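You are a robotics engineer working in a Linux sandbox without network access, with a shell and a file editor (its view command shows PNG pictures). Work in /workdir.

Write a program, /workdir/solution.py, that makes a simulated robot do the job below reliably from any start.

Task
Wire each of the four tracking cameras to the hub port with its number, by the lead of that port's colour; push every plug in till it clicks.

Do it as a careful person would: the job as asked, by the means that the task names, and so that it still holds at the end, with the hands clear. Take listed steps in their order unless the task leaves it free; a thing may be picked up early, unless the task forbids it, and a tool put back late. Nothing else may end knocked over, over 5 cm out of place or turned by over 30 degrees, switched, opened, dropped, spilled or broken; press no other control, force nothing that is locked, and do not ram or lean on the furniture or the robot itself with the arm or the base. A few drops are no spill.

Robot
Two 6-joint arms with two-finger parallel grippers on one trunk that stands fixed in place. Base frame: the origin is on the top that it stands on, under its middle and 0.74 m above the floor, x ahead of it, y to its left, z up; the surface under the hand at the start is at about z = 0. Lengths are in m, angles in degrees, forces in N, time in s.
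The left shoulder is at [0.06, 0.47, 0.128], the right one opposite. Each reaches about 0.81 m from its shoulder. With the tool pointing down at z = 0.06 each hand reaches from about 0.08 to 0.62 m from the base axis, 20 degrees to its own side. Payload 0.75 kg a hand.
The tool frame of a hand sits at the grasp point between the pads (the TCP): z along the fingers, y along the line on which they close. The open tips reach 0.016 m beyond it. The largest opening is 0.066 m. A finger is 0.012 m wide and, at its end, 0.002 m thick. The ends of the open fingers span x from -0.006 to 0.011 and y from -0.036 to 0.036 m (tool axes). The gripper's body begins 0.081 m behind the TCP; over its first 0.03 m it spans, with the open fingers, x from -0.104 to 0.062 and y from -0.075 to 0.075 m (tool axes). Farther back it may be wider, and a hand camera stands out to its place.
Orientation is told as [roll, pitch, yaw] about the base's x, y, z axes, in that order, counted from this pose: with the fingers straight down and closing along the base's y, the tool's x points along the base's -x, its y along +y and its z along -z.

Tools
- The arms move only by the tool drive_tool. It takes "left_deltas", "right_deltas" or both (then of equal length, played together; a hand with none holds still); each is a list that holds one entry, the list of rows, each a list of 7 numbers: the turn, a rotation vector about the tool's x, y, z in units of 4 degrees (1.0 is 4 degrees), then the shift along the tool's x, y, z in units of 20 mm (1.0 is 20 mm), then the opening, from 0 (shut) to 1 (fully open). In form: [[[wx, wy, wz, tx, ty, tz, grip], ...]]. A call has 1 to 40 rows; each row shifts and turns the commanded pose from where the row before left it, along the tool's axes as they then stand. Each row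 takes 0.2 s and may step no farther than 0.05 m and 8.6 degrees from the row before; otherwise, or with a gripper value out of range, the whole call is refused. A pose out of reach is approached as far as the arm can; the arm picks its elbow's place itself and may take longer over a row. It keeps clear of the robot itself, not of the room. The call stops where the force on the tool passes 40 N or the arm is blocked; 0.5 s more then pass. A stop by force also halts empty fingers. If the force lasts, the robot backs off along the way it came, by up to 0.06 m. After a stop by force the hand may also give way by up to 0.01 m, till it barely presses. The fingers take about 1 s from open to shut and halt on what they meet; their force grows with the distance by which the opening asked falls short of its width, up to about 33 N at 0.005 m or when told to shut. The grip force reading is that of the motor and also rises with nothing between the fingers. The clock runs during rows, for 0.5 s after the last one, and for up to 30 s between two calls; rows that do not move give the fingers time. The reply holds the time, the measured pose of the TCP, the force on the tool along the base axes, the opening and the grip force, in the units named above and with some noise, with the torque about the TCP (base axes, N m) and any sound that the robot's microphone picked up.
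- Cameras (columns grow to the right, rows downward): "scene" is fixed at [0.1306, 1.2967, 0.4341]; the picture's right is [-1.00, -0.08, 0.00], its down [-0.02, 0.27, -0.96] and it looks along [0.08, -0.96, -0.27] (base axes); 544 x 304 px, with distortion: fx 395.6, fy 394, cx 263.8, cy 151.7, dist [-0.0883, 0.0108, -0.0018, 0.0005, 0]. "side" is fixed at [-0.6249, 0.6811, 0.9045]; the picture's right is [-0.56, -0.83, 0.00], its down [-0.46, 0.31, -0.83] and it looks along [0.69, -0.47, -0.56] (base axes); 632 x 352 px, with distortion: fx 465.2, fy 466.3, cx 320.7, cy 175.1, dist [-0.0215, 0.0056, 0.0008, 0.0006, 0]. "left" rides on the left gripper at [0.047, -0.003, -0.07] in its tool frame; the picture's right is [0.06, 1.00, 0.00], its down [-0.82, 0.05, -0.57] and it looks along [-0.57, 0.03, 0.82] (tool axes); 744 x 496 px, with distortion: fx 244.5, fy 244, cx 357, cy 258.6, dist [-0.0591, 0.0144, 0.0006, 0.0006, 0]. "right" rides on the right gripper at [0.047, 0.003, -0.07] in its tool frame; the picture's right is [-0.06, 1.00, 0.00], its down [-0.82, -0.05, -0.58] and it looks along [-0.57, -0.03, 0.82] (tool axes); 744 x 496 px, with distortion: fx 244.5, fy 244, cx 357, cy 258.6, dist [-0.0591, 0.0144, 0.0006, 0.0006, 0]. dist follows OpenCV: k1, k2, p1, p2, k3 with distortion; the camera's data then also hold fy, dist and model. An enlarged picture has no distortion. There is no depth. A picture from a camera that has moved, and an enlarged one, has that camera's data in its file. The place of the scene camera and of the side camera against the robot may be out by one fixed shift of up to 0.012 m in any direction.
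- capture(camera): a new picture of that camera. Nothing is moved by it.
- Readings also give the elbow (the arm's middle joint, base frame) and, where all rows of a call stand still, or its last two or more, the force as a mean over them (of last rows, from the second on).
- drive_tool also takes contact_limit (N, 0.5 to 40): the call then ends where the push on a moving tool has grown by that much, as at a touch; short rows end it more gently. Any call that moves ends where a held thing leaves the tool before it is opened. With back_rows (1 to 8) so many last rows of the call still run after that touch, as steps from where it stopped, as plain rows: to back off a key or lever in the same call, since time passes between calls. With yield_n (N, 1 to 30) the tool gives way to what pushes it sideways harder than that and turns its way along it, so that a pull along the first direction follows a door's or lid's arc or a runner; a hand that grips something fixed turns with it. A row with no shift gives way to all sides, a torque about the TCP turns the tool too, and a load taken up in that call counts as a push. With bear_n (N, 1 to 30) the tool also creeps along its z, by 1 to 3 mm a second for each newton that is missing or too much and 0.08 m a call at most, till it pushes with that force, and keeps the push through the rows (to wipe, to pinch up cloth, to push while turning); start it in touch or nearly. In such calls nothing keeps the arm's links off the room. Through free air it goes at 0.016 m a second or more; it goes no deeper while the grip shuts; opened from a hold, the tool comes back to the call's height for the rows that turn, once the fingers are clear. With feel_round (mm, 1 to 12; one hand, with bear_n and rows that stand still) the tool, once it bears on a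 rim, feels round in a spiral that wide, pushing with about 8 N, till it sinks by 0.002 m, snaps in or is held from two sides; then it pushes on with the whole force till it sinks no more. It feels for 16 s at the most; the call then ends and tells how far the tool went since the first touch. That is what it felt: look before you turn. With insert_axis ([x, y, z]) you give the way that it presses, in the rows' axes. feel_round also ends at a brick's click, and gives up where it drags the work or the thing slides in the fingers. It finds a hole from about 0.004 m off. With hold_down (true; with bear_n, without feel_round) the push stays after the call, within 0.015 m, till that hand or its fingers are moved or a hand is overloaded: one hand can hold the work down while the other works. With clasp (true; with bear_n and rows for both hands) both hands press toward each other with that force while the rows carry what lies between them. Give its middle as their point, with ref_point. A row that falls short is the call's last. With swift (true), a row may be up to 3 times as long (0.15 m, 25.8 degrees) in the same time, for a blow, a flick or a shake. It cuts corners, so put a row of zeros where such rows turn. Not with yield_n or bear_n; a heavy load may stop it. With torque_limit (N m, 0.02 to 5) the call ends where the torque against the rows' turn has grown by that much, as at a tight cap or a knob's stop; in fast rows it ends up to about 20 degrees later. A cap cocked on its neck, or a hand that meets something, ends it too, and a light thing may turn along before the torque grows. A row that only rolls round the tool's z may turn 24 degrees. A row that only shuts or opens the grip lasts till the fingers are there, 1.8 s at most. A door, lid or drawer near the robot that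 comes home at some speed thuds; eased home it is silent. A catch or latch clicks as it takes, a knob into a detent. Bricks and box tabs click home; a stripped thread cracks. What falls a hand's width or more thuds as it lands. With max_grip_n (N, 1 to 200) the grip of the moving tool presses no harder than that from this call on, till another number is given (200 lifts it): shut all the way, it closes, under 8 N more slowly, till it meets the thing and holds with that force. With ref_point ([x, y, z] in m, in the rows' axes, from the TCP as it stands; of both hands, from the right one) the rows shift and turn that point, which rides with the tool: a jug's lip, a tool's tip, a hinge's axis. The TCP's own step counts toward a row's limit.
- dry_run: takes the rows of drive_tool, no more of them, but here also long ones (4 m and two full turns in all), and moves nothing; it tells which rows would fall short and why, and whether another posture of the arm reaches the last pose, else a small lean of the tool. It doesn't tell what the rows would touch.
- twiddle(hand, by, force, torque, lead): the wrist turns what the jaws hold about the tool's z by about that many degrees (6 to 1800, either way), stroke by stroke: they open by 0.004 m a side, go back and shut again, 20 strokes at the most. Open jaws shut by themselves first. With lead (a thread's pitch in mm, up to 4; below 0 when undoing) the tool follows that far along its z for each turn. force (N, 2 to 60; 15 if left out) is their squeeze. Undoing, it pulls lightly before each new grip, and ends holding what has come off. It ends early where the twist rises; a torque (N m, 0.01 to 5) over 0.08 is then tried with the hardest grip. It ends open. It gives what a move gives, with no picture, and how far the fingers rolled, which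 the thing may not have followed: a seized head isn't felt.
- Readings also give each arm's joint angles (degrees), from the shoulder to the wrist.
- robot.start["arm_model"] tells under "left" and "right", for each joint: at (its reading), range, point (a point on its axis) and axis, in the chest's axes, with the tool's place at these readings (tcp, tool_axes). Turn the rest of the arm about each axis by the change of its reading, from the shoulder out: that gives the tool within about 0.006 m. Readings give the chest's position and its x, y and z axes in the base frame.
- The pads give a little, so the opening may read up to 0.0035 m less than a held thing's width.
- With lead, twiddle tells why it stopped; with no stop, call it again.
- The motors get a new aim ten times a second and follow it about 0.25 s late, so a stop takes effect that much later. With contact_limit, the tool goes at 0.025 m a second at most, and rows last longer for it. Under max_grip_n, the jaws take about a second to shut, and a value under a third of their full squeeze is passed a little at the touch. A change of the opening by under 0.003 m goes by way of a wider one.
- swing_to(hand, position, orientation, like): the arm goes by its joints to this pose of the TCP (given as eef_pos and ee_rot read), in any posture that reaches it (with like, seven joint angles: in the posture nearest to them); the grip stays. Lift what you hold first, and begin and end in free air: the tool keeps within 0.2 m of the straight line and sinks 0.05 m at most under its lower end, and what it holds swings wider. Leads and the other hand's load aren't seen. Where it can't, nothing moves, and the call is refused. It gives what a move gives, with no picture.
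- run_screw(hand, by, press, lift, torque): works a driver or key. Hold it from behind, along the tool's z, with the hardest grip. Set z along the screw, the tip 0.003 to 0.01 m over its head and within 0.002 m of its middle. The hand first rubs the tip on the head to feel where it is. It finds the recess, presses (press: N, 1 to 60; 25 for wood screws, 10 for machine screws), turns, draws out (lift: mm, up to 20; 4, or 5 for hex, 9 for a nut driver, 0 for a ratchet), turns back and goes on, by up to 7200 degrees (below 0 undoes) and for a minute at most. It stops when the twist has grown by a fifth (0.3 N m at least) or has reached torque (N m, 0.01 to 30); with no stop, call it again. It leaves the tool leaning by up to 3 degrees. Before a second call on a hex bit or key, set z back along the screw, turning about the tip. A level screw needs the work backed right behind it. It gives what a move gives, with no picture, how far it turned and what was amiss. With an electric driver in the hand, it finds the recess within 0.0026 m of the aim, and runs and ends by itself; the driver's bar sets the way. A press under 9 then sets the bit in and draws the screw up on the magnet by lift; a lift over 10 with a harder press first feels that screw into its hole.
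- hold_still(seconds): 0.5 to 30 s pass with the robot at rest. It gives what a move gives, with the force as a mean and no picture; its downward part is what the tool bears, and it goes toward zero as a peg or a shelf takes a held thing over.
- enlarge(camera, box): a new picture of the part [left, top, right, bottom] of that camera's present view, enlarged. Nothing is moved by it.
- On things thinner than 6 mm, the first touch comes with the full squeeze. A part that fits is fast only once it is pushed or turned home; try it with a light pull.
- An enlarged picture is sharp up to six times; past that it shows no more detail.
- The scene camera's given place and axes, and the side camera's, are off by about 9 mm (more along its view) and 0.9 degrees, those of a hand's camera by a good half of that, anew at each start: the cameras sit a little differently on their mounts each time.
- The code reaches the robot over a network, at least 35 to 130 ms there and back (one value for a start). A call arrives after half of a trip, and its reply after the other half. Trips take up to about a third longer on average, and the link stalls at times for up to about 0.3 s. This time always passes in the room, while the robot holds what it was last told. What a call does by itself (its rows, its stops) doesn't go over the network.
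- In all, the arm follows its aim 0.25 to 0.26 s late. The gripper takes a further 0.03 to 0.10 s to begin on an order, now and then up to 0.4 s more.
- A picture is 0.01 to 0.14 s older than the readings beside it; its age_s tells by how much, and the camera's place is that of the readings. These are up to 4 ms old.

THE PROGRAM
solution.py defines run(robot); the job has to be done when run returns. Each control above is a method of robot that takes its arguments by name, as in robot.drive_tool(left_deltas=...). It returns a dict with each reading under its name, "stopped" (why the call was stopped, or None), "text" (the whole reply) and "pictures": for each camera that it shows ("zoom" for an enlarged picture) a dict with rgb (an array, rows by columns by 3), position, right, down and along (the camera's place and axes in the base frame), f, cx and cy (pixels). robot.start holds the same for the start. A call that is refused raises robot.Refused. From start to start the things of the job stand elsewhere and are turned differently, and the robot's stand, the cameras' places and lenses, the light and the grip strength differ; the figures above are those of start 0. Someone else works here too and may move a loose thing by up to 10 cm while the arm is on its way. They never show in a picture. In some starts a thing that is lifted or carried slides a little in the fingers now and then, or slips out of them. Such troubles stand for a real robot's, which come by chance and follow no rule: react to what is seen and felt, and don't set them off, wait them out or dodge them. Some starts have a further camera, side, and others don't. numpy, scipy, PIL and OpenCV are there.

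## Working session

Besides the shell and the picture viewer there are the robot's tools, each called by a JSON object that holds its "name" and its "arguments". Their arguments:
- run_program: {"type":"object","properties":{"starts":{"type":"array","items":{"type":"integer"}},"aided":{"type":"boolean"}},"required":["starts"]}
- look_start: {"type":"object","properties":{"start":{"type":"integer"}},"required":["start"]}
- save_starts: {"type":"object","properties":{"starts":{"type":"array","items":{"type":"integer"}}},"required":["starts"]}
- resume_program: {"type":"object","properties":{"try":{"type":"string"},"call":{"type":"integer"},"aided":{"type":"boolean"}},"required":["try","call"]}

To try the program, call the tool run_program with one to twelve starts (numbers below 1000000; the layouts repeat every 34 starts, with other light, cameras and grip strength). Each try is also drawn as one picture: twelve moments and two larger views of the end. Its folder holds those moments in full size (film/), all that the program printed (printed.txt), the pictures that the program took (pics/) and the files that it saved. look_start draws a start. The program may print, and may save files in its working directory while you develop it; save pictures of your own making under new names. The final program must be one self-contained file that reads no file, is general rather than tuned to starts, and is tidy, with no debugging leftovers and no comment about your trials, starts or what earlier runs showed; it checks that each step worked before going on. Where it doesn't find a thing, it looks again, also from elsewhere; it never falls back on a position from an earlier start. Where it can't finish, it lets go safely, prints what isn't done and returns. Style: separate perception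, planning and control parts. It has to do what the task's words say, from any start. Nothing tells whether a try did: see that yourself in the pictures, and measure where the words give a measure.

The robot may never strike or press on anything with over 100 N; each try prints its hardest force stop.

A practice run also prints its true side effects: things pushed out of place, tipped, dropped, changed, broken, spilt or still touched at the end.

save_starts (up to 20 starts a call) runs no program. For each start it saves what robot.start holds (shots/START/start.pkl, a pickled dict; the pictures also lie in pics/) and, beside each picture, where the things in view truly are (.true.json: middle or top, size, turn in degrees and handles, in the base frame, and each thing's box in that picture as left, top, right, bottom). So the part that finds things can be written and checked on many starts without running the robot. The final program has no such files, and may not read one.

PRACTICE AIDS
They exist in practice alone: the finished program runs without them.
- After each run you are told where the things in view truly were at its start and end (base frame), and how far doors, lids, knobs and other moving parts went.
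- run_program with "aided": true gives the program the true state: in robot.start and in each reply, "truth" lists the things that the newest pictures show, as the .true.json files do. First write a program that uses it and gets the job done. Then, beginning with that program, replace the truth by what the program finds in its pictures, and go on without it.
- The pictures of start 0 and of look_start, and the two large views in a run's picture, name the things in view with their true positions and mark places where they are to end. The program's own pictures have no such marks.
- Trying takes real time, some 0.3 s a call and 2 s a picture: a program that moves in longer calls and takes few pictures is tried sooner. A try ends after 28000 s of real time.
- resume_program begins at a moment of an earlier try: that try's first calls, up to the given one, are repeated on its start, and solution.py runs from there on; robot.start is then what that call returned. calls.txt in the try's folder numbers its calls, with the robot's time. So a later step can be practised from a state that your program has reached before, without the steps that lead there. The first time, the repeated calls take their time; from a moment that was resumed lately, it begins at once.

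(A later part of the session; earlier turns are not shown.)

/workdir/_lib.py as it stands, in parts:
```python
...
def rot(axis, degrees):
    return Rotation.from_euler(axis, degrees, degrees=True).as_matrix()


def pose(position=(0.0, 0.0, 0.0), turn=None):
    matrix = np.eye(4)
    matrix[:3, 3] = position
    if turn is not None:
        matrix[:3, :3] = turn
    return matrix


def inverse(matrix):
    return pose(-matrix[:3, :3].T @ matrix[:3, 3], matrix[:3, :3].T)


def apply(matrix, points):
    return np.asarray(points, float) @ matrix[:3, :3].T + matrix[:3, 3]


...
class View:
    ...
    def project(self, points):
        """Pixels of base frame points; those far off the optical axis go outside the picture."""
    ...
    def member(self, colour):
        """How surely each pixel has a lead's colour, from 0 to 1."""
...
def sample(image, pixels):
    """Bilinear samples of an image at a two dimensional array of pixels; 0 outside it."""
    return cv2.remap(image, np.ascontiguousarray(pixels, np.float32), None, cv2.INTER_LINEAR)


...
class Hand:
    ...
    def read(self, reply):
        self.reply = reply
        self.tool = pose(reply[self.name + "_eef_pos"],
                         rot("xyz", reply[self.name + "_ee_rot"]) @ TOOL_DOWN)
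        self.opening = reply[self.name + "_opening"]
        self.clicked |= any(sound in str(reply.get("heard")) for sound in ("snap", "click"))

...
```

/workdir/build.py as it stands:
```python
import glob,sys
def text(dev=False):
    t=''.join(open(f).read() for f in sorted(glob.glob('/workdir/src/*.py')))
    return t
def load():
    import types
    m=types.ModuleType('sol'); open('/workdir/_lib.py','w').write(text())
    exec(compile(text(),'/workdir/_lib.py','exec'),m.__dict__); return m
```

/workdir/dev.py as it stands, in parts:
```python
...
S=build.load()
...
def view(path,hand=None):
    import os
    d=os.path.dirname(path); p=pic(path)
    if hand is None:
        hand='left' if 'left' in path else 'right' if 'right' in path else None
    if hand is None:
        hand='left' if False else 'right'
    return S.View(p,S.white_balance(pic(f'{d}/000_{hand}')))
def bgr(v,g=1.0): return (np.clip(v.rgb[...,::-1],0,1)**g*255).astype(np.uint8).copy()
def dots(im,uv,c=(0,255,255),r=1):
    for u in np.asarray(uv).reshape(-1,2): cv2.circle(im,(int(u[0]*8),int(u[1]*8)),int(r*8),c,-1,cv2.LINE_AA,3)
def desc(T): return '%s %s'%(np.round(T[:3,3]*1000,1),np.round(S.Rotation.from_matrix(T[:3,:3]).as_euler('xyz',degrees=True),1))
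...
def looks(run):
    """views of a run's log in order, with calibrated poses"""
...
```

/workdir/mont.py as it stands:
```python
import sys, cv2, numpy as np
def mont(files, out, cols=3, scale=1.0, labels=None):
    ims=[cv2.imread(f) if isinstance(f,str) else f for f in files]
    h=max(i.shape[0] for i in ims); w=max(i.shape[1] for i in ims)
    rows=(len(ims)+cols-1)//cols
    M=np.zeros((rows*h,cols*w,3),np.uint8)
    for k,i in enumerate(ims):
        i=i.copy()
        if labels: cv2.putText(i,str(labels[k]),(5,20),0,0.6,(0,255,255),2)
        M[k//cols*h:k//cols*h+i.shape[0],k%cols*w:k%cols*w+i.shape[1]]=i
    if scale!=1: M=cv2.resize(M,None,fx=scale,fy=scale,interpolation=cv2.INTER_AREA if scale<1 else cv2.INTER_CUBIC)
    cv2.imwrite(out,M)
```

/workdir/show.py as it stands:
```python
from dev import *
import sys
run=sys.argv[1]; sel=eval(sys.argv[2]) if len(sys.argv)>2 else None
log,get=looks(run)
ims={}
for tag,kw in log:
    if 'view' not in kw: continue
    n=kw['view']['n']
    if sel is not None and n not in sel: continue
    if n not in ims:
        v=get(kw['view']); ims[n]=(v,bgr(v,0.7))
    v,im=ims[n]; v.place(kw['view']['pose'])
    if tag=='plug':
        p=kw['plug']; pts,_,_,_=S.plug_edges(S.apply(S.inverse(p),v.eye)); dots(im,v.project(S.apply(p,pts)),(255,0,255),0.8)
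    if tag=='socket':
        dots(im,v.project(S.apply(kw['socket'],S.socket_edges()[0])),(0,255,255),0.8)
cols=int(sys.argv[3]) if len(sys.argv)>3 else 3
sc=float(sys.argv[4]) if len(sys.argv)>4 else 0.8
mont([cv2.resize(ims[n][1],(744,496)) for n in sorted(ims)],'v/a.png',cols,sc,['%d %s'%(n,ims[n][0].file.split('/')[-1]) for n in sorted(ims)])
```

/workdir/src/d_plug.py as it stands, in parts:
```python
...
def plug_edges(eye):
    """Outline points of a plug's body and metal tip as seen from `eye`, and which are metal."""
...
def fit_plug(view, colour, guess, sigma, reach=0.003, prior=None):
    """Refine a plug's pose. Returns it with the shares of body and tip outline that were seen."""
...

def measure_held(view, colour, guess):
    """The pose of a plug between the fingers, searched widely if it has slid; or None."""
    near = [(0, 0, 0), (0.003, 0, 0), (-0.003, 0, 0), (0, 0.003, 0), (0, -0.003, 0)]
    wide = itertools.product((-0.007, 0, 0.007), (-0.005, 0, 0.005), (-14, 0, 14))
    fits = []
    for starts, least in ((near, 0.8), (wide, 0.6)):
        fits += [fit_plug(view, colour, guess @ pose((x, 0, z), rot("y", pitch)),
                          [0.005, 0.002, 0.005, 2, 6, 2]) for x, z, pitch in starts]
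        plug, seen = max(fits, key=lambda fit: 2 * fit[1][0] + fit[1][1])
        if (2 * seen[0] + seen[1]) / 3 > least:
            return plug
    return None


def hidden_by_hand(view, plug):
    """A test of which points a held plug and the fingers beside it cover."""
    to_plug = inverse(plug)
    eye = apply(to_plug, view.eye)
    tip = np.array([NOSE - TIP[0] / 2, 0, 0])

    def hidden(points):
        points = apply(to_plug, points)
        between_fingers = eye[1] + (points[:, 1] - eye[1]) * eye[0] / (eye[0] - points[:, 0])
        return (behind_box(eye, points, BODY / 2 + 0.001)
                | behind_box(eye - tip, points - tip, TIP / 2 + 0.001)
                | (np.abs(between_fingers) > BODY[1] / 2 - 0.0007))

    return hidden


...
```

```bash
cd /workdir && python3 show.py runs/014_start0 '[53,54,81,82,83,84,85,86,89]' 3 0.7
```

```text
(no output)
```

View /workdir/v/a.png

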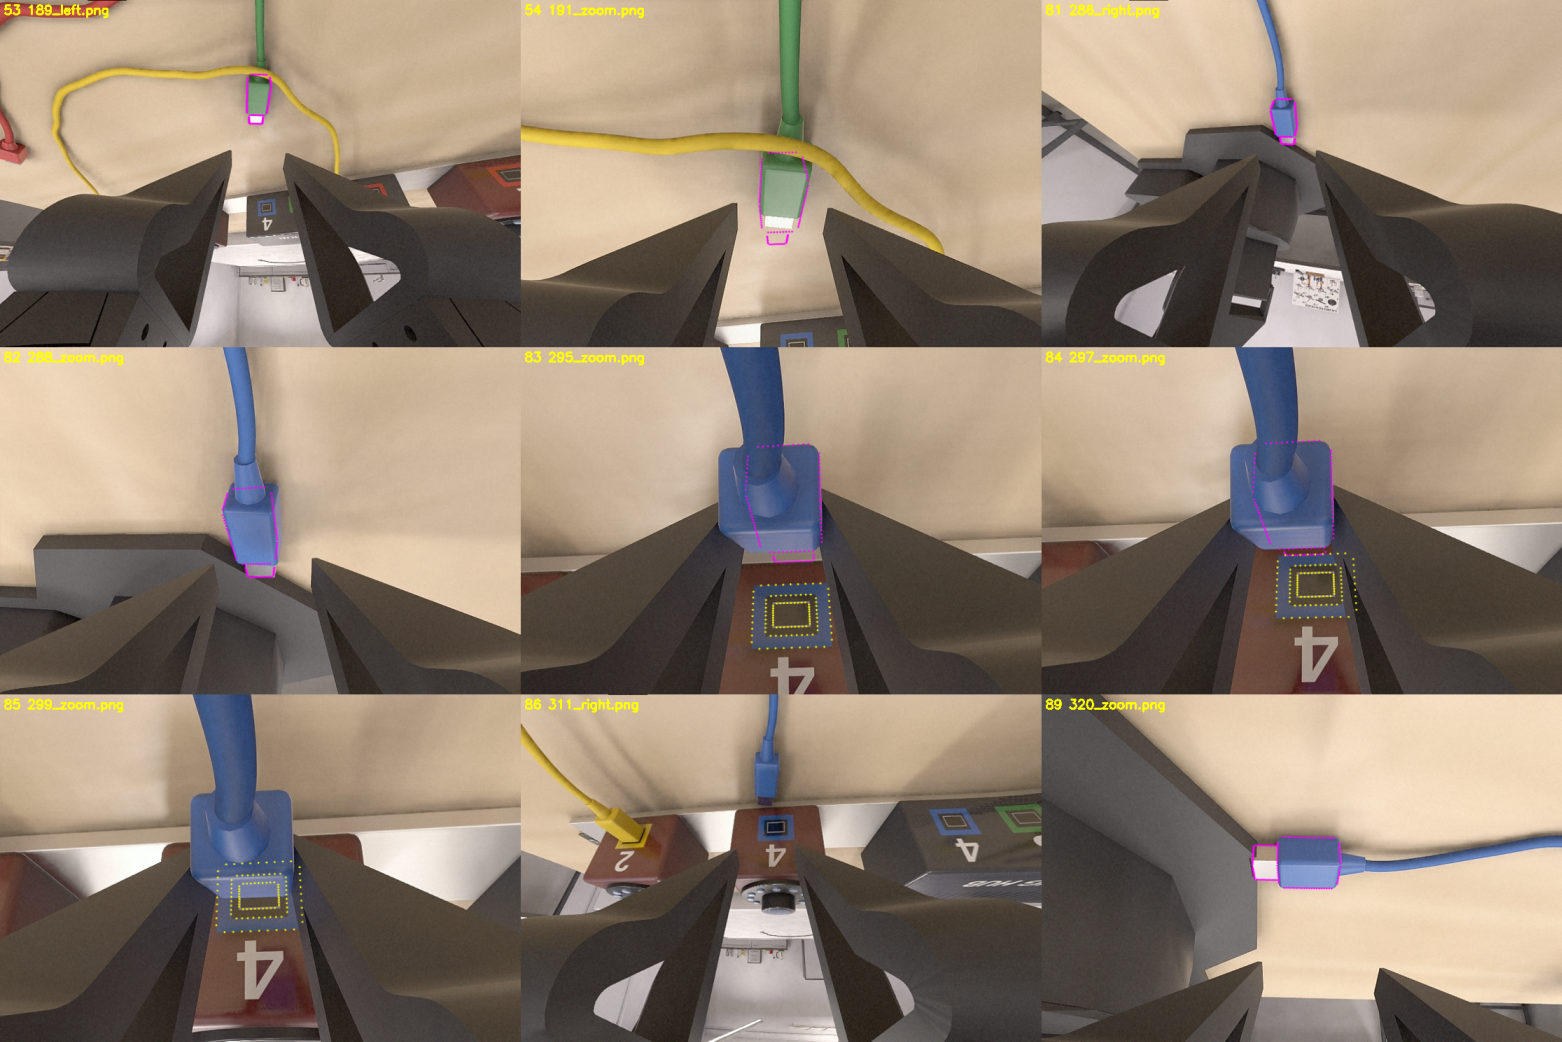

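```bash
cd /workdir && python3 - <<'E'
import re,glob
for f in sorted(glob.glob('runs/014_start*/trace.txt')):
    L=open(f).read().split('\n'); c=None; lim=False
    for i,l in enumerate(L):
        if 'lying #' in l: seen=l.split()[-1]; col=l.split()[4]
        if 'closed in True' in l: c=l.split('True')[1]; lim='LIMIT' in L[i-1]
        if 'sight True' in l and c:
            print(f[9:16],col,seen,c,'LIMIT' if lim else '',l.split('held')[1]); c=None
        if 'TASK' in l: c=None
E
```

```text
start0/ yellow 0.9  [-0.1, 1.6, -1.3]   [4.9, 0.0, 11.5] [179, -26, 179]
start0/ yellow 0.86  [-0.3, -0.6, -0.0]   [1.1, -0.0, 12.2] [178, -25, -179]
start0/ green 0.9  [-0.7, 0.3, 0.3]   [2.3, -0.1, 12.3] [-179, -31, 179]
start0/ green 0.66  [-4.1, -0.6, 3.9] LIMIT  [6.2, 0.2, 13.4] [-178, -25, 178]
start0/ red 0.89  [-0.5, 0.5, 0.2]   [1.4, 0.3, 12.9] [178, -27, -179]
start0/ red 0.88  [1.1, -0.4, 0.7]   [3.7, 0.3, 13.2] [180, -23, 180]
start0/ blue 0.56  [1.0, 1.2, 7.5] LIMIT  [-3.1, 1.3, 32.8] [-178, -27, 179]
start0/ green 0.69  [-0.6, -2.3, 5.8]   [6.5, 0.4, 10.2] [179, -26, -179]
start0/ green 0.65  [0.6, -0.8, -0.4]   [3.6, 0.4, 8.4] [179, -27, -179]
start1/ green 0.88  [0.0, -0.7, 1.8]   [-0.7, 0.2, 13.3] [-180, -25, 179]
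start1/ blue 0.89  [-0.1, 0.7, 10.6]   [4.6, 0.2, 21.9] [-178, -27, -179]
start1/ blue 0.86  [-0.3, 1.1, 1.8]   [1.8, 0.0, 12.5] [180, -26, 179]
start1/ red 0.89  [0.7, 1.1, 0.8]   [-0.4, 0.0, 13.9] [-179, -27, 180]
start1/ green 0.69  [1.6, -1.6, 5.8] LIMIT  [5.4, 0.0, 12.6] [-180, -28, -179]
start1/ yellow 0.89  [-0.3, -1.2, 7.5] LIMIT  [7.4, -0.1, 20.6] [179, -30, 180]
start19 green 0.84  [-0.5, 0.4, 1.6] LIMIT  [2.4, 0.6, 20.8] [-176, -27, 179]
start19 yellow 0.85  [-0.1, 0.6, 2.6] LIMIT  [1.8, 0.1, 13.0] [-180, -27, -180]
start19 yellow 0.82  [3.6, -1.6, -0.3] LIMIT  [0.1, 0.1, 18.9] [-180, -21, 179]
start19 blue 0.9  [0.9, 0.2, 3.8] LIMIT  [1.7, -0.1, 20.6] [176, -29, -179]
start19 blue 0.74  [-1.3, -0.0, 6.8] LIMIT  [3.2, 0.3, 12.9] [180, -25, -180]
start19 blue 0.76  [-2.0, 0.7, 6.0] LIMIT  [2.5, 0.3, 16.2] [-180, -14, -180]
start19 red 0.84  [0.9, -1.3, 2.8]   [4.6, 0.4, 12.0] [177, -23, -179]
start19 blue 0.68  [-0.5, -0.8, 4.6]   [3.6, 0.3, 12.1] [179, -24, -180]
start19 yellow 0.86  [-0.7, -0.6, 1.9] LIMIT  [-0.2, 0.2, 18.0] [179, -29, 179]
start3/ yellow 0.89  [0.2, 0.3, -0.9]   [0.3, -0.1, 13.1] [179, -21, -179]
start3/ yellow 0.91  [-0.3, -0.6, -0.1]   [-3.2, 0.3, 14.4] [180, -27, 180]
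start3/ red 0.85  [-0.7, 0.3, 1.6] LIMIT  [2.0, 0.3, 13.1] [-179, -25, -180]
start3/ blue 0.9  [-0.4, 0.1, 0.4]   [0.8, -0.0, 12.9] [-180, -13, -180]
start3/ blue 0.9  [-0.5, 0.4, 0.1]   [1.5, -0.1, 11.9] [-179, -28, 179]
start3/ green 0.89  [-0.1, -0.8, 1.6]   [0.6, 0.3, 13.0] [178, -28, -179]
```

```bash
cd /workdir && python3 - <<'E'
import re
s=open('src/d_plug.py').read()
a=s.index('def measure_held'); b=s.index('def hidden_by_hand')
s=s[:a]+'''def measure_held(view, colour, guess):
    """The pose of a plug between the fingers, wherever it has slid to from `guess`; or None."""
    points, _, outwards, metal = plug_edges(apply(inverse(guess), view.eye))
    points, outwards = points[~metal], outwards[~metal]
    tries = np.array([guess @ pose((x, 0, z), turn)
                      for turn in rot("y", np.arange(-24.0, 25.0, 6.0)[:, None])
                      for x in np.arange(-0.014, 0.0141, 0.002)
                      for z in np.arange(-0.009, 0.0091, 0.0015)])
    within, without = (sample(view.member(colour), view.project(
        np.einsum("nij,kj->nki", tries[:, :3, :3], points + step * outwards)
        + tries[:, None, :3, 3])) for step in (-0.001, 0.001))
    starts = [guess, *tries[np.argsort((without - within).mean(axis=1))[:5]]]
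    fits = [fit_plug(view, colour, start, [0.005, 0.002, 0.005, 2, 6, 2], 0.002) for start in starts]
    plug, seen = max(fits, key=lambda fit: 3 * fit[1][0] + fit[1][1])
    return plug if seen[0] > 0.62 else None


'''+s[b:]
open('src/d_plug.py','w').write(s)
E
cat > t14.py <<'E'
from dev import *
import sys
ims=[];labs=[]
for run in sys.argv[1:]:
    log,get=looks('runs/'+run); tools={}
    for tag,kw in log:
        if tag=='look': tools[kw['view']['n']]=kw['tool']
        if tag=='plug' and kw['kind']=='held':
            n=kw['view']['n']; v=get(kw['view']); T=tools[n]
            g=S.inverse(T)@kw['guess']; g=T@S.pose((0.002,0,0.014),g[:3,:3])
            t=time.time(); p=S.measure_held(v,kw['colour'],g); t=time.time()-t
            old=S.inverse(T)@kw['plug']
            seen=S.fit_plug(v,kw['colour'],p,[1e-5]*3+[0.01]*3,0.0006)[1] if p is not None else 0
            d=None if p is None else np.linalg.norm((S.apply(p,(S.NOSE,0,0))-S.apply(kw['plug'],(S.NOSE,0,0)))@p[:3,1:3])
            if d is None or d>0.001 or seen[0]<0.75:
                print(run,n,kw['colour'],'old',desc(old),'new',None if p is None else desc(S.inverse(T)@p),np.round(seen,2),None if d is None else round(d*1000,1))
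                im=bgr(v,0.7)
                for q,c in ((kw['plug'],(255,0,255)),(p,(0,255,0))):
                    if q is not None: dots(im,v.project(S.apply(q,S.plug_edges(S.apply(S.inverse(q),v.eye))[0])),c,1.2)
                ims.append(im[60:420,200:560]); labs.append('%s %d'%(run[9:],n))
print(t)
mont(ims[:24],'v/a.png',6,0.72,labs[:24])
E
python3 t14.py 014_start0 014_start1 014_start19 014_start3
```

```text
014_start0 14 yellow old [ 4.9  0.  11.5] [179.2 -26.1 178.9] new [ 4.9  0.  11.4] [179.2 -26.2 178.9] [0.74 1.  ] 0.0
014_start0 15 yellow old [ 4.9  0.1 11.6] [178.7 -26.  179. ] new [ 4.9  0.1 11.6] [178.7 -26.  179. ] [0.65 1.  ] 0.0
014_start0 23 yellow old [ 1.1 -0.  12.2] [ 178.5  -24.7 -178.7] new [ 1.1  0.  12.2] [ 178.5  -24.6 -178.6] [0.69 1.  ] 0.0
014_start0 24 yellow old [ 1.2 -0.  12. ] [ 178.3  -24.8 -178.8] new None 0 None
014_start0 32 green old [ 2.3 -0.1 12.3] [-179.3  -30.9  179.4] new [ 2.2 -0.1 12.4] [-179.2  -30.9  179.3] [0.66 1.  ] 0.1
014_start0 34 green old [ 2.4  0.  12.1] [-179.9  -31.5 -179.9] new [ 2.3 -0.  12.1] [-179.9  -31.5 -179.9] [0.74 1.  ] 0.0
014_start0 37 green old [ 2.3 -0.  12.2] [-180.   -30.8 -179. ] new None 0 None
014_start0 62 red old [ 1.4  0.3 12.9] [ 178.2  -27.4 -179.1] new None 0 None
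014_start0 63 red old [ 1.6  0.3 12.5] [ 178.3  -27.7 -179.2] new None 0 None
014_start0 72 red old [ 3.7  0.3 13.2] [179.7 -22.9 179.7] new None 0 None
014_start0 73 red old [ 3.7  0.2 13. ] [179.9 -23.1 179.7] new None 0 None
014_start0 83 blue old [-3.1  1.3 32.8] [-177.8  -27.   178.6] new [8.1 0.1 9.3] [-176.1  -49.2  176.9] [0.85 0.  ] 3.3
014_start0 84 blue old [-1.1  1.  28.4] [-177.2  -32.2  178.1] new [8.  0.1 9.3] [-176.2  -49.2  176.9] [0.88 0.  ] 2.3
014_start0 94 green old [ 6.5  0.4 10.2] [ 179.4  -25.9 -179.4] new [ 6.5  0.4 10.2] [ 179.5  -25.9 -179.4] [0.72 1.  ] 0.0
014_start0 95 green old [ 6.5  0.4 10.2] [ 179.4  -25.9 -179.3] new [ 6.5  0.4 10.2] [ 179.5  -26.  -179.4] [0.7 1. ] 0.0
014_start0 97 green old [ 6.4  0.3 10.6] [ 177.8  -23.3 -179.3] new [ 6.4  0.3 10.5] [ 177.8  -23.3 -179.3] [0.66 0.88] 0.0
014_start0 98 green old [6.7 0.2 9.9] [179.6 -25.4 180. ] new [6.7 0.2 9.9] [179.6 -25.4 179.9] [0.69 1.  ] 0.0
014_start0 100 green old [6.7 0.2 9.9] [179.6 -25.5 180. ] new [6.7 0.2 9.9] [ 179.6  -25.5 -180. ] [0.68 1.  ] 0.0
014_start0 101 green old [ 6.7  0.3 10. ] [ 179.6  -25.3 -180. ] new [ 6.7  0.3 10. ] [ 179.6  -25.3 -180. ] [0.69 1.  ] 0.0
014_start0 141 green old [3.6 0.4 8.4] [ 179.   -26.6 -179.4] new [3.5 0.4 8.5] [ 179.   -26.6 -179.4] [0.69 1.  ] 0.0
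014_start0 142 green old [3.6 0.4 8.3] [ 179.2  -26.8 -179.4] new [3.6 0.4 8.3] [ 179.2  -26.8 -179.4] [0.71 1.  ] 0.0
014_start1 38 blue old [ 4.6  0.2 21.9] [-178.3  -26.8 -179.4] new [ 4.6  0.2 21.9] [-178.3  -26.8 -179.4] [0.61 1.  ] 0.0
014_start1 39 blue old [ 4.6  0.2 22.1] [-178.3  -26.7 -179.5] new [ 4.6  0.2 22. ] [-178.3  -26.7 -179.5] [0.61 1.  ] 0.0
014_start1 52 blue old [ 1.8  0.  12.5] [179.8 -25.8 179. ] new None 0 None
014_start1 53 blue old [ 1.9  0.  12.2] [179.8 -26.2 179.1] new None 0 None
014_start1 55 blue old [ 2.2  0.1 12.2] [ 179.3  -22.9 -178.8] new None 0 None
014_start1 56 blue old [ 2.3  0.1 12. ] [ 179.4  -22.7 -178.9] new None 0 None
014_start1 63 red old [-0.4  0.  13.9] [-179.3  -26.9  179.7] new None 0 None
014_start1 64 red old [-0.4  0.  13.8] [-179.3  -27.   179.7] new None 0 None
014_start1 113 yellow old [ 7.4 -0.1 20.6] [178.6 -29.6 179.6] new None 0 None
014_start1 114 yellow old [ 7.2 -0.1 20.5] [178.6 -30.4 179.5] new None 0 None
014_start1 116 yellow old [ 7.  -0.  20.5] [ 178.6  -27.2 -178.7] new None 0 None
014_start1 117 yellow old [ 6.8 -0.1 20.8] [ 178.3  -27.4 -178.8] new None 0 None
014_start19 26 yellow old [ 1.8  0.1 13. ] [-179.7  -26.5 -179.6] new None 0 None
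014_start19 27 yellow old [ 2.1  0.1 12.4] [-179.6  -26.9 -179.9] new None 0 None
014_start19 37 yellow old [ 0.1  0.1 18.9] [-180.   -20.8  179.3] new [ 0.1  0.1 18.8] [-179.9  -20.8  179.3] [0.64 1.  ] 0.0
014_start19 38 yellow old [-0.8  0.  19.9] [-179.7  -21.1  179.1] new None 0 None
014_start19 40 yellow old [-0.4  0.1 19.5] [-179.9  -19.5 -179.9] new [-0.4  0.1 19.4] [-179.9  -19.6 -179.9] [0.71 1.  ] 0.0
014_start19 41 yellow old [-0.7 -0.  20. ] [180.  -19.2 180. ] new None 0 None
014_start19 43 yellow old [-0.7 -0.  20. ] [180.  -19.2 180. ] new None 0 None
014_start19 49 blue old [ 1.7 -0.1 20.6] [ 176.4  -28.6 -179.5] new [ 1.7 -0.1 20.6] [ 176.4  -28.5 -179.5] [0.62 0.96] 0.0
014_start19 50 blue old [ 1.6  0.  21. ] [ 175.5  -28.2 -179.1] new [ 1.6  0.  21. ] [ 175.5  -28.2 -179.1] [0.61 1.  ] 0.0
014_start19 52 blue old [ 1.7  0.1 20.7] [ 177.   -28.5 -179.8] new None 0 None
014_start19 53 blue old [ 1.7  0.1 20.8] [ 176.8  -28.2 -180. ] new None 0 None
014_start19 55 blue old [ 1.5  0.1 20.7] [ 178.   -27.1 -179.4] new [ 1.6  0.1 20.6] [ 177.9  -27.1 -179.3] [0.61 1.  ] 0.0
014_start19 56 blue old [ 1.5  0.1 20.7] [ 178.1  -26.9 -179.4] new [ 1.6  0.1 20.7] [ 178.1  -27.  -179.4] [0.7 1. ] 0.0
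014_start19 61 blue old [ 3.2  0.3 12.9] [ 179.6  -24.6 -179.6] new [ 3.1  0.3 12.9] [ 179.7  -24.6 -179.6] [0.6 1. ] 0.0
014_start19 62 blue old [ 3.2  0.3 12.6] [-179.9  -25.  -179.7] new [ 3.2  0.3 12.7] [-180.   -24.9 -179.7] [0.6 1. ] 0.0
014_start19 64 blue old [ 3.3  0.3 12.4] [-179.3  -25.7 -180. ] new None 0 None
014_start19 65 blue old [ 3.2  0.3 12.7] [-180.   -24.9 -179.8] new None 0 None
014_start19 67 blue old [ 3.3  0.3 12.5] [-180.   -24.8  179.8] new [ 3.2  0.3 12.5] [-180.   -24.8  179.8] [0.61 1.  ] 0.0
014_start19 68 blue old [ 3.2  0.3 12.6] [-180.   -24.6  179.9] new [ 3.2  0.3 12.6] [-180.   -24.6  179.9] [0.61 1.  ] 0.0
014_start19 73 blue old [ 2.5  0.3 16.2] [-180.   -14.5 -179.6] new [ 2.5  0.3 16.2] [-180.   -14.5 -179.6] [0.65 1.  ] 0.0
014_start19 85 red old [ 4.6  0.4 12. ] [ 177.5  -23.4 -178.8] new None 0 None
014_start19 86 red old [ 4.6  0.4 11.9] [ 177.9  -23.9 -178.9] new None 0 None
014_start19 88 red old [ 4.6  0.4 11.9] [ 177.9  -23.9 -178.9] new None 0 None
014_start19 105 blue old [ 3.6  0.3 12.1] [ 179.4  -23.6 -179.6] new [ 3.6  0.3 12. ] [ 179.5  -23.6 -179.6] [0.65 1.  ] 0.0
014_start19 106 blue old [ 3.5  0.4 12.1] [ 179.3  -23.7 -179.5] new None 0 None
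014_start19 108 blue old [ 3.7  0.3 12.8] [ 179.5  -19.  -179.6] new None 0 None
014_start19 109 blue old [ 3.6  0.3 11.7] [-179.7  -25.1  180. ] new None 0 None
014_start19 134 yellow old [-0.2  0.2 18. ] [179.2 -29.  178.6] new [-0.2  0.2 18. ] [179.2 -29.1 178.6] [0.65 1.  ] 0.0
014_start19 135 yellow old [-0.3  0.2 18.3] [179.1 -28.1 178.7] new None 0 None
014_start19 140 green old [ 1.  -0.  11.8] [-180.  -25. -180.] new [1.9 0.1 8.3] [-179.5  -41.8 -179.6] [0.86 0.  ] 5.7
014_start3 28 yellow old [ 0.3 -0.1 13.1] [ 178.9  -20.6 -179.2] new [ 0.3 -0.1 13.2] [ 178.9  -20.6 -179.1] [0.68 1.  ] 0.0
014_start3 29 yellow old [ 0.3 -0.1 13.1] [ 178.6  -20.4 -179.3] new [ 0.3 -0.1 13.1] [ 178.7  -20.3 -179.3] [0.64 1.  ] 0.0
014_start3 36 yellow old [-3.2  0.3 14.4] [179.8 -26.8 179.6] new [-3.2  0.3 14.4] [179.8 -26.8 179.6] [0.68 1.  ] 0.0
014_start3 37 yellow old [-2.6  0.3 14.3] [179.4 -24.1 179.9] new None 0 None
014_start3 39 yellow old [-3.   0.3 14.1] [ 179.3  -26.9 -180. ] new [-3.   0.3 14.1] [ 179.3  -26.8 -180. ] [0.6  0.95] 0.0
014_start3 40 yellow old [-3.   0.3 14.1] [ 179.5  -26.8 -180. ] new [-3.   0.3 14.1] [179.6 -26.8 180. ] [0.64 1.  ] 0.0
014_start3 61 red old [ 2.   0.3 13.1] [-179.4  -25.  -179.7] new None 0 None
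014_start3 62 red old [ 2.   0.3 13. ] [-179.4  -25.2 -179.6] new None 0 None
014_start3 73 blue old [ 0.8 -0.  12.9] [-179.9  -13.3 -179.9] new None 0 None
014_start3 77 blue old [ 1.5 -0.1 11.9] [-178.5  -27.7  179. ] new None 0 None
014_start3 78 blue old [ 1.6 -0.  11.8] [-178.6  -27.9  179. ] new None 0 None
0.3587605953216553
```

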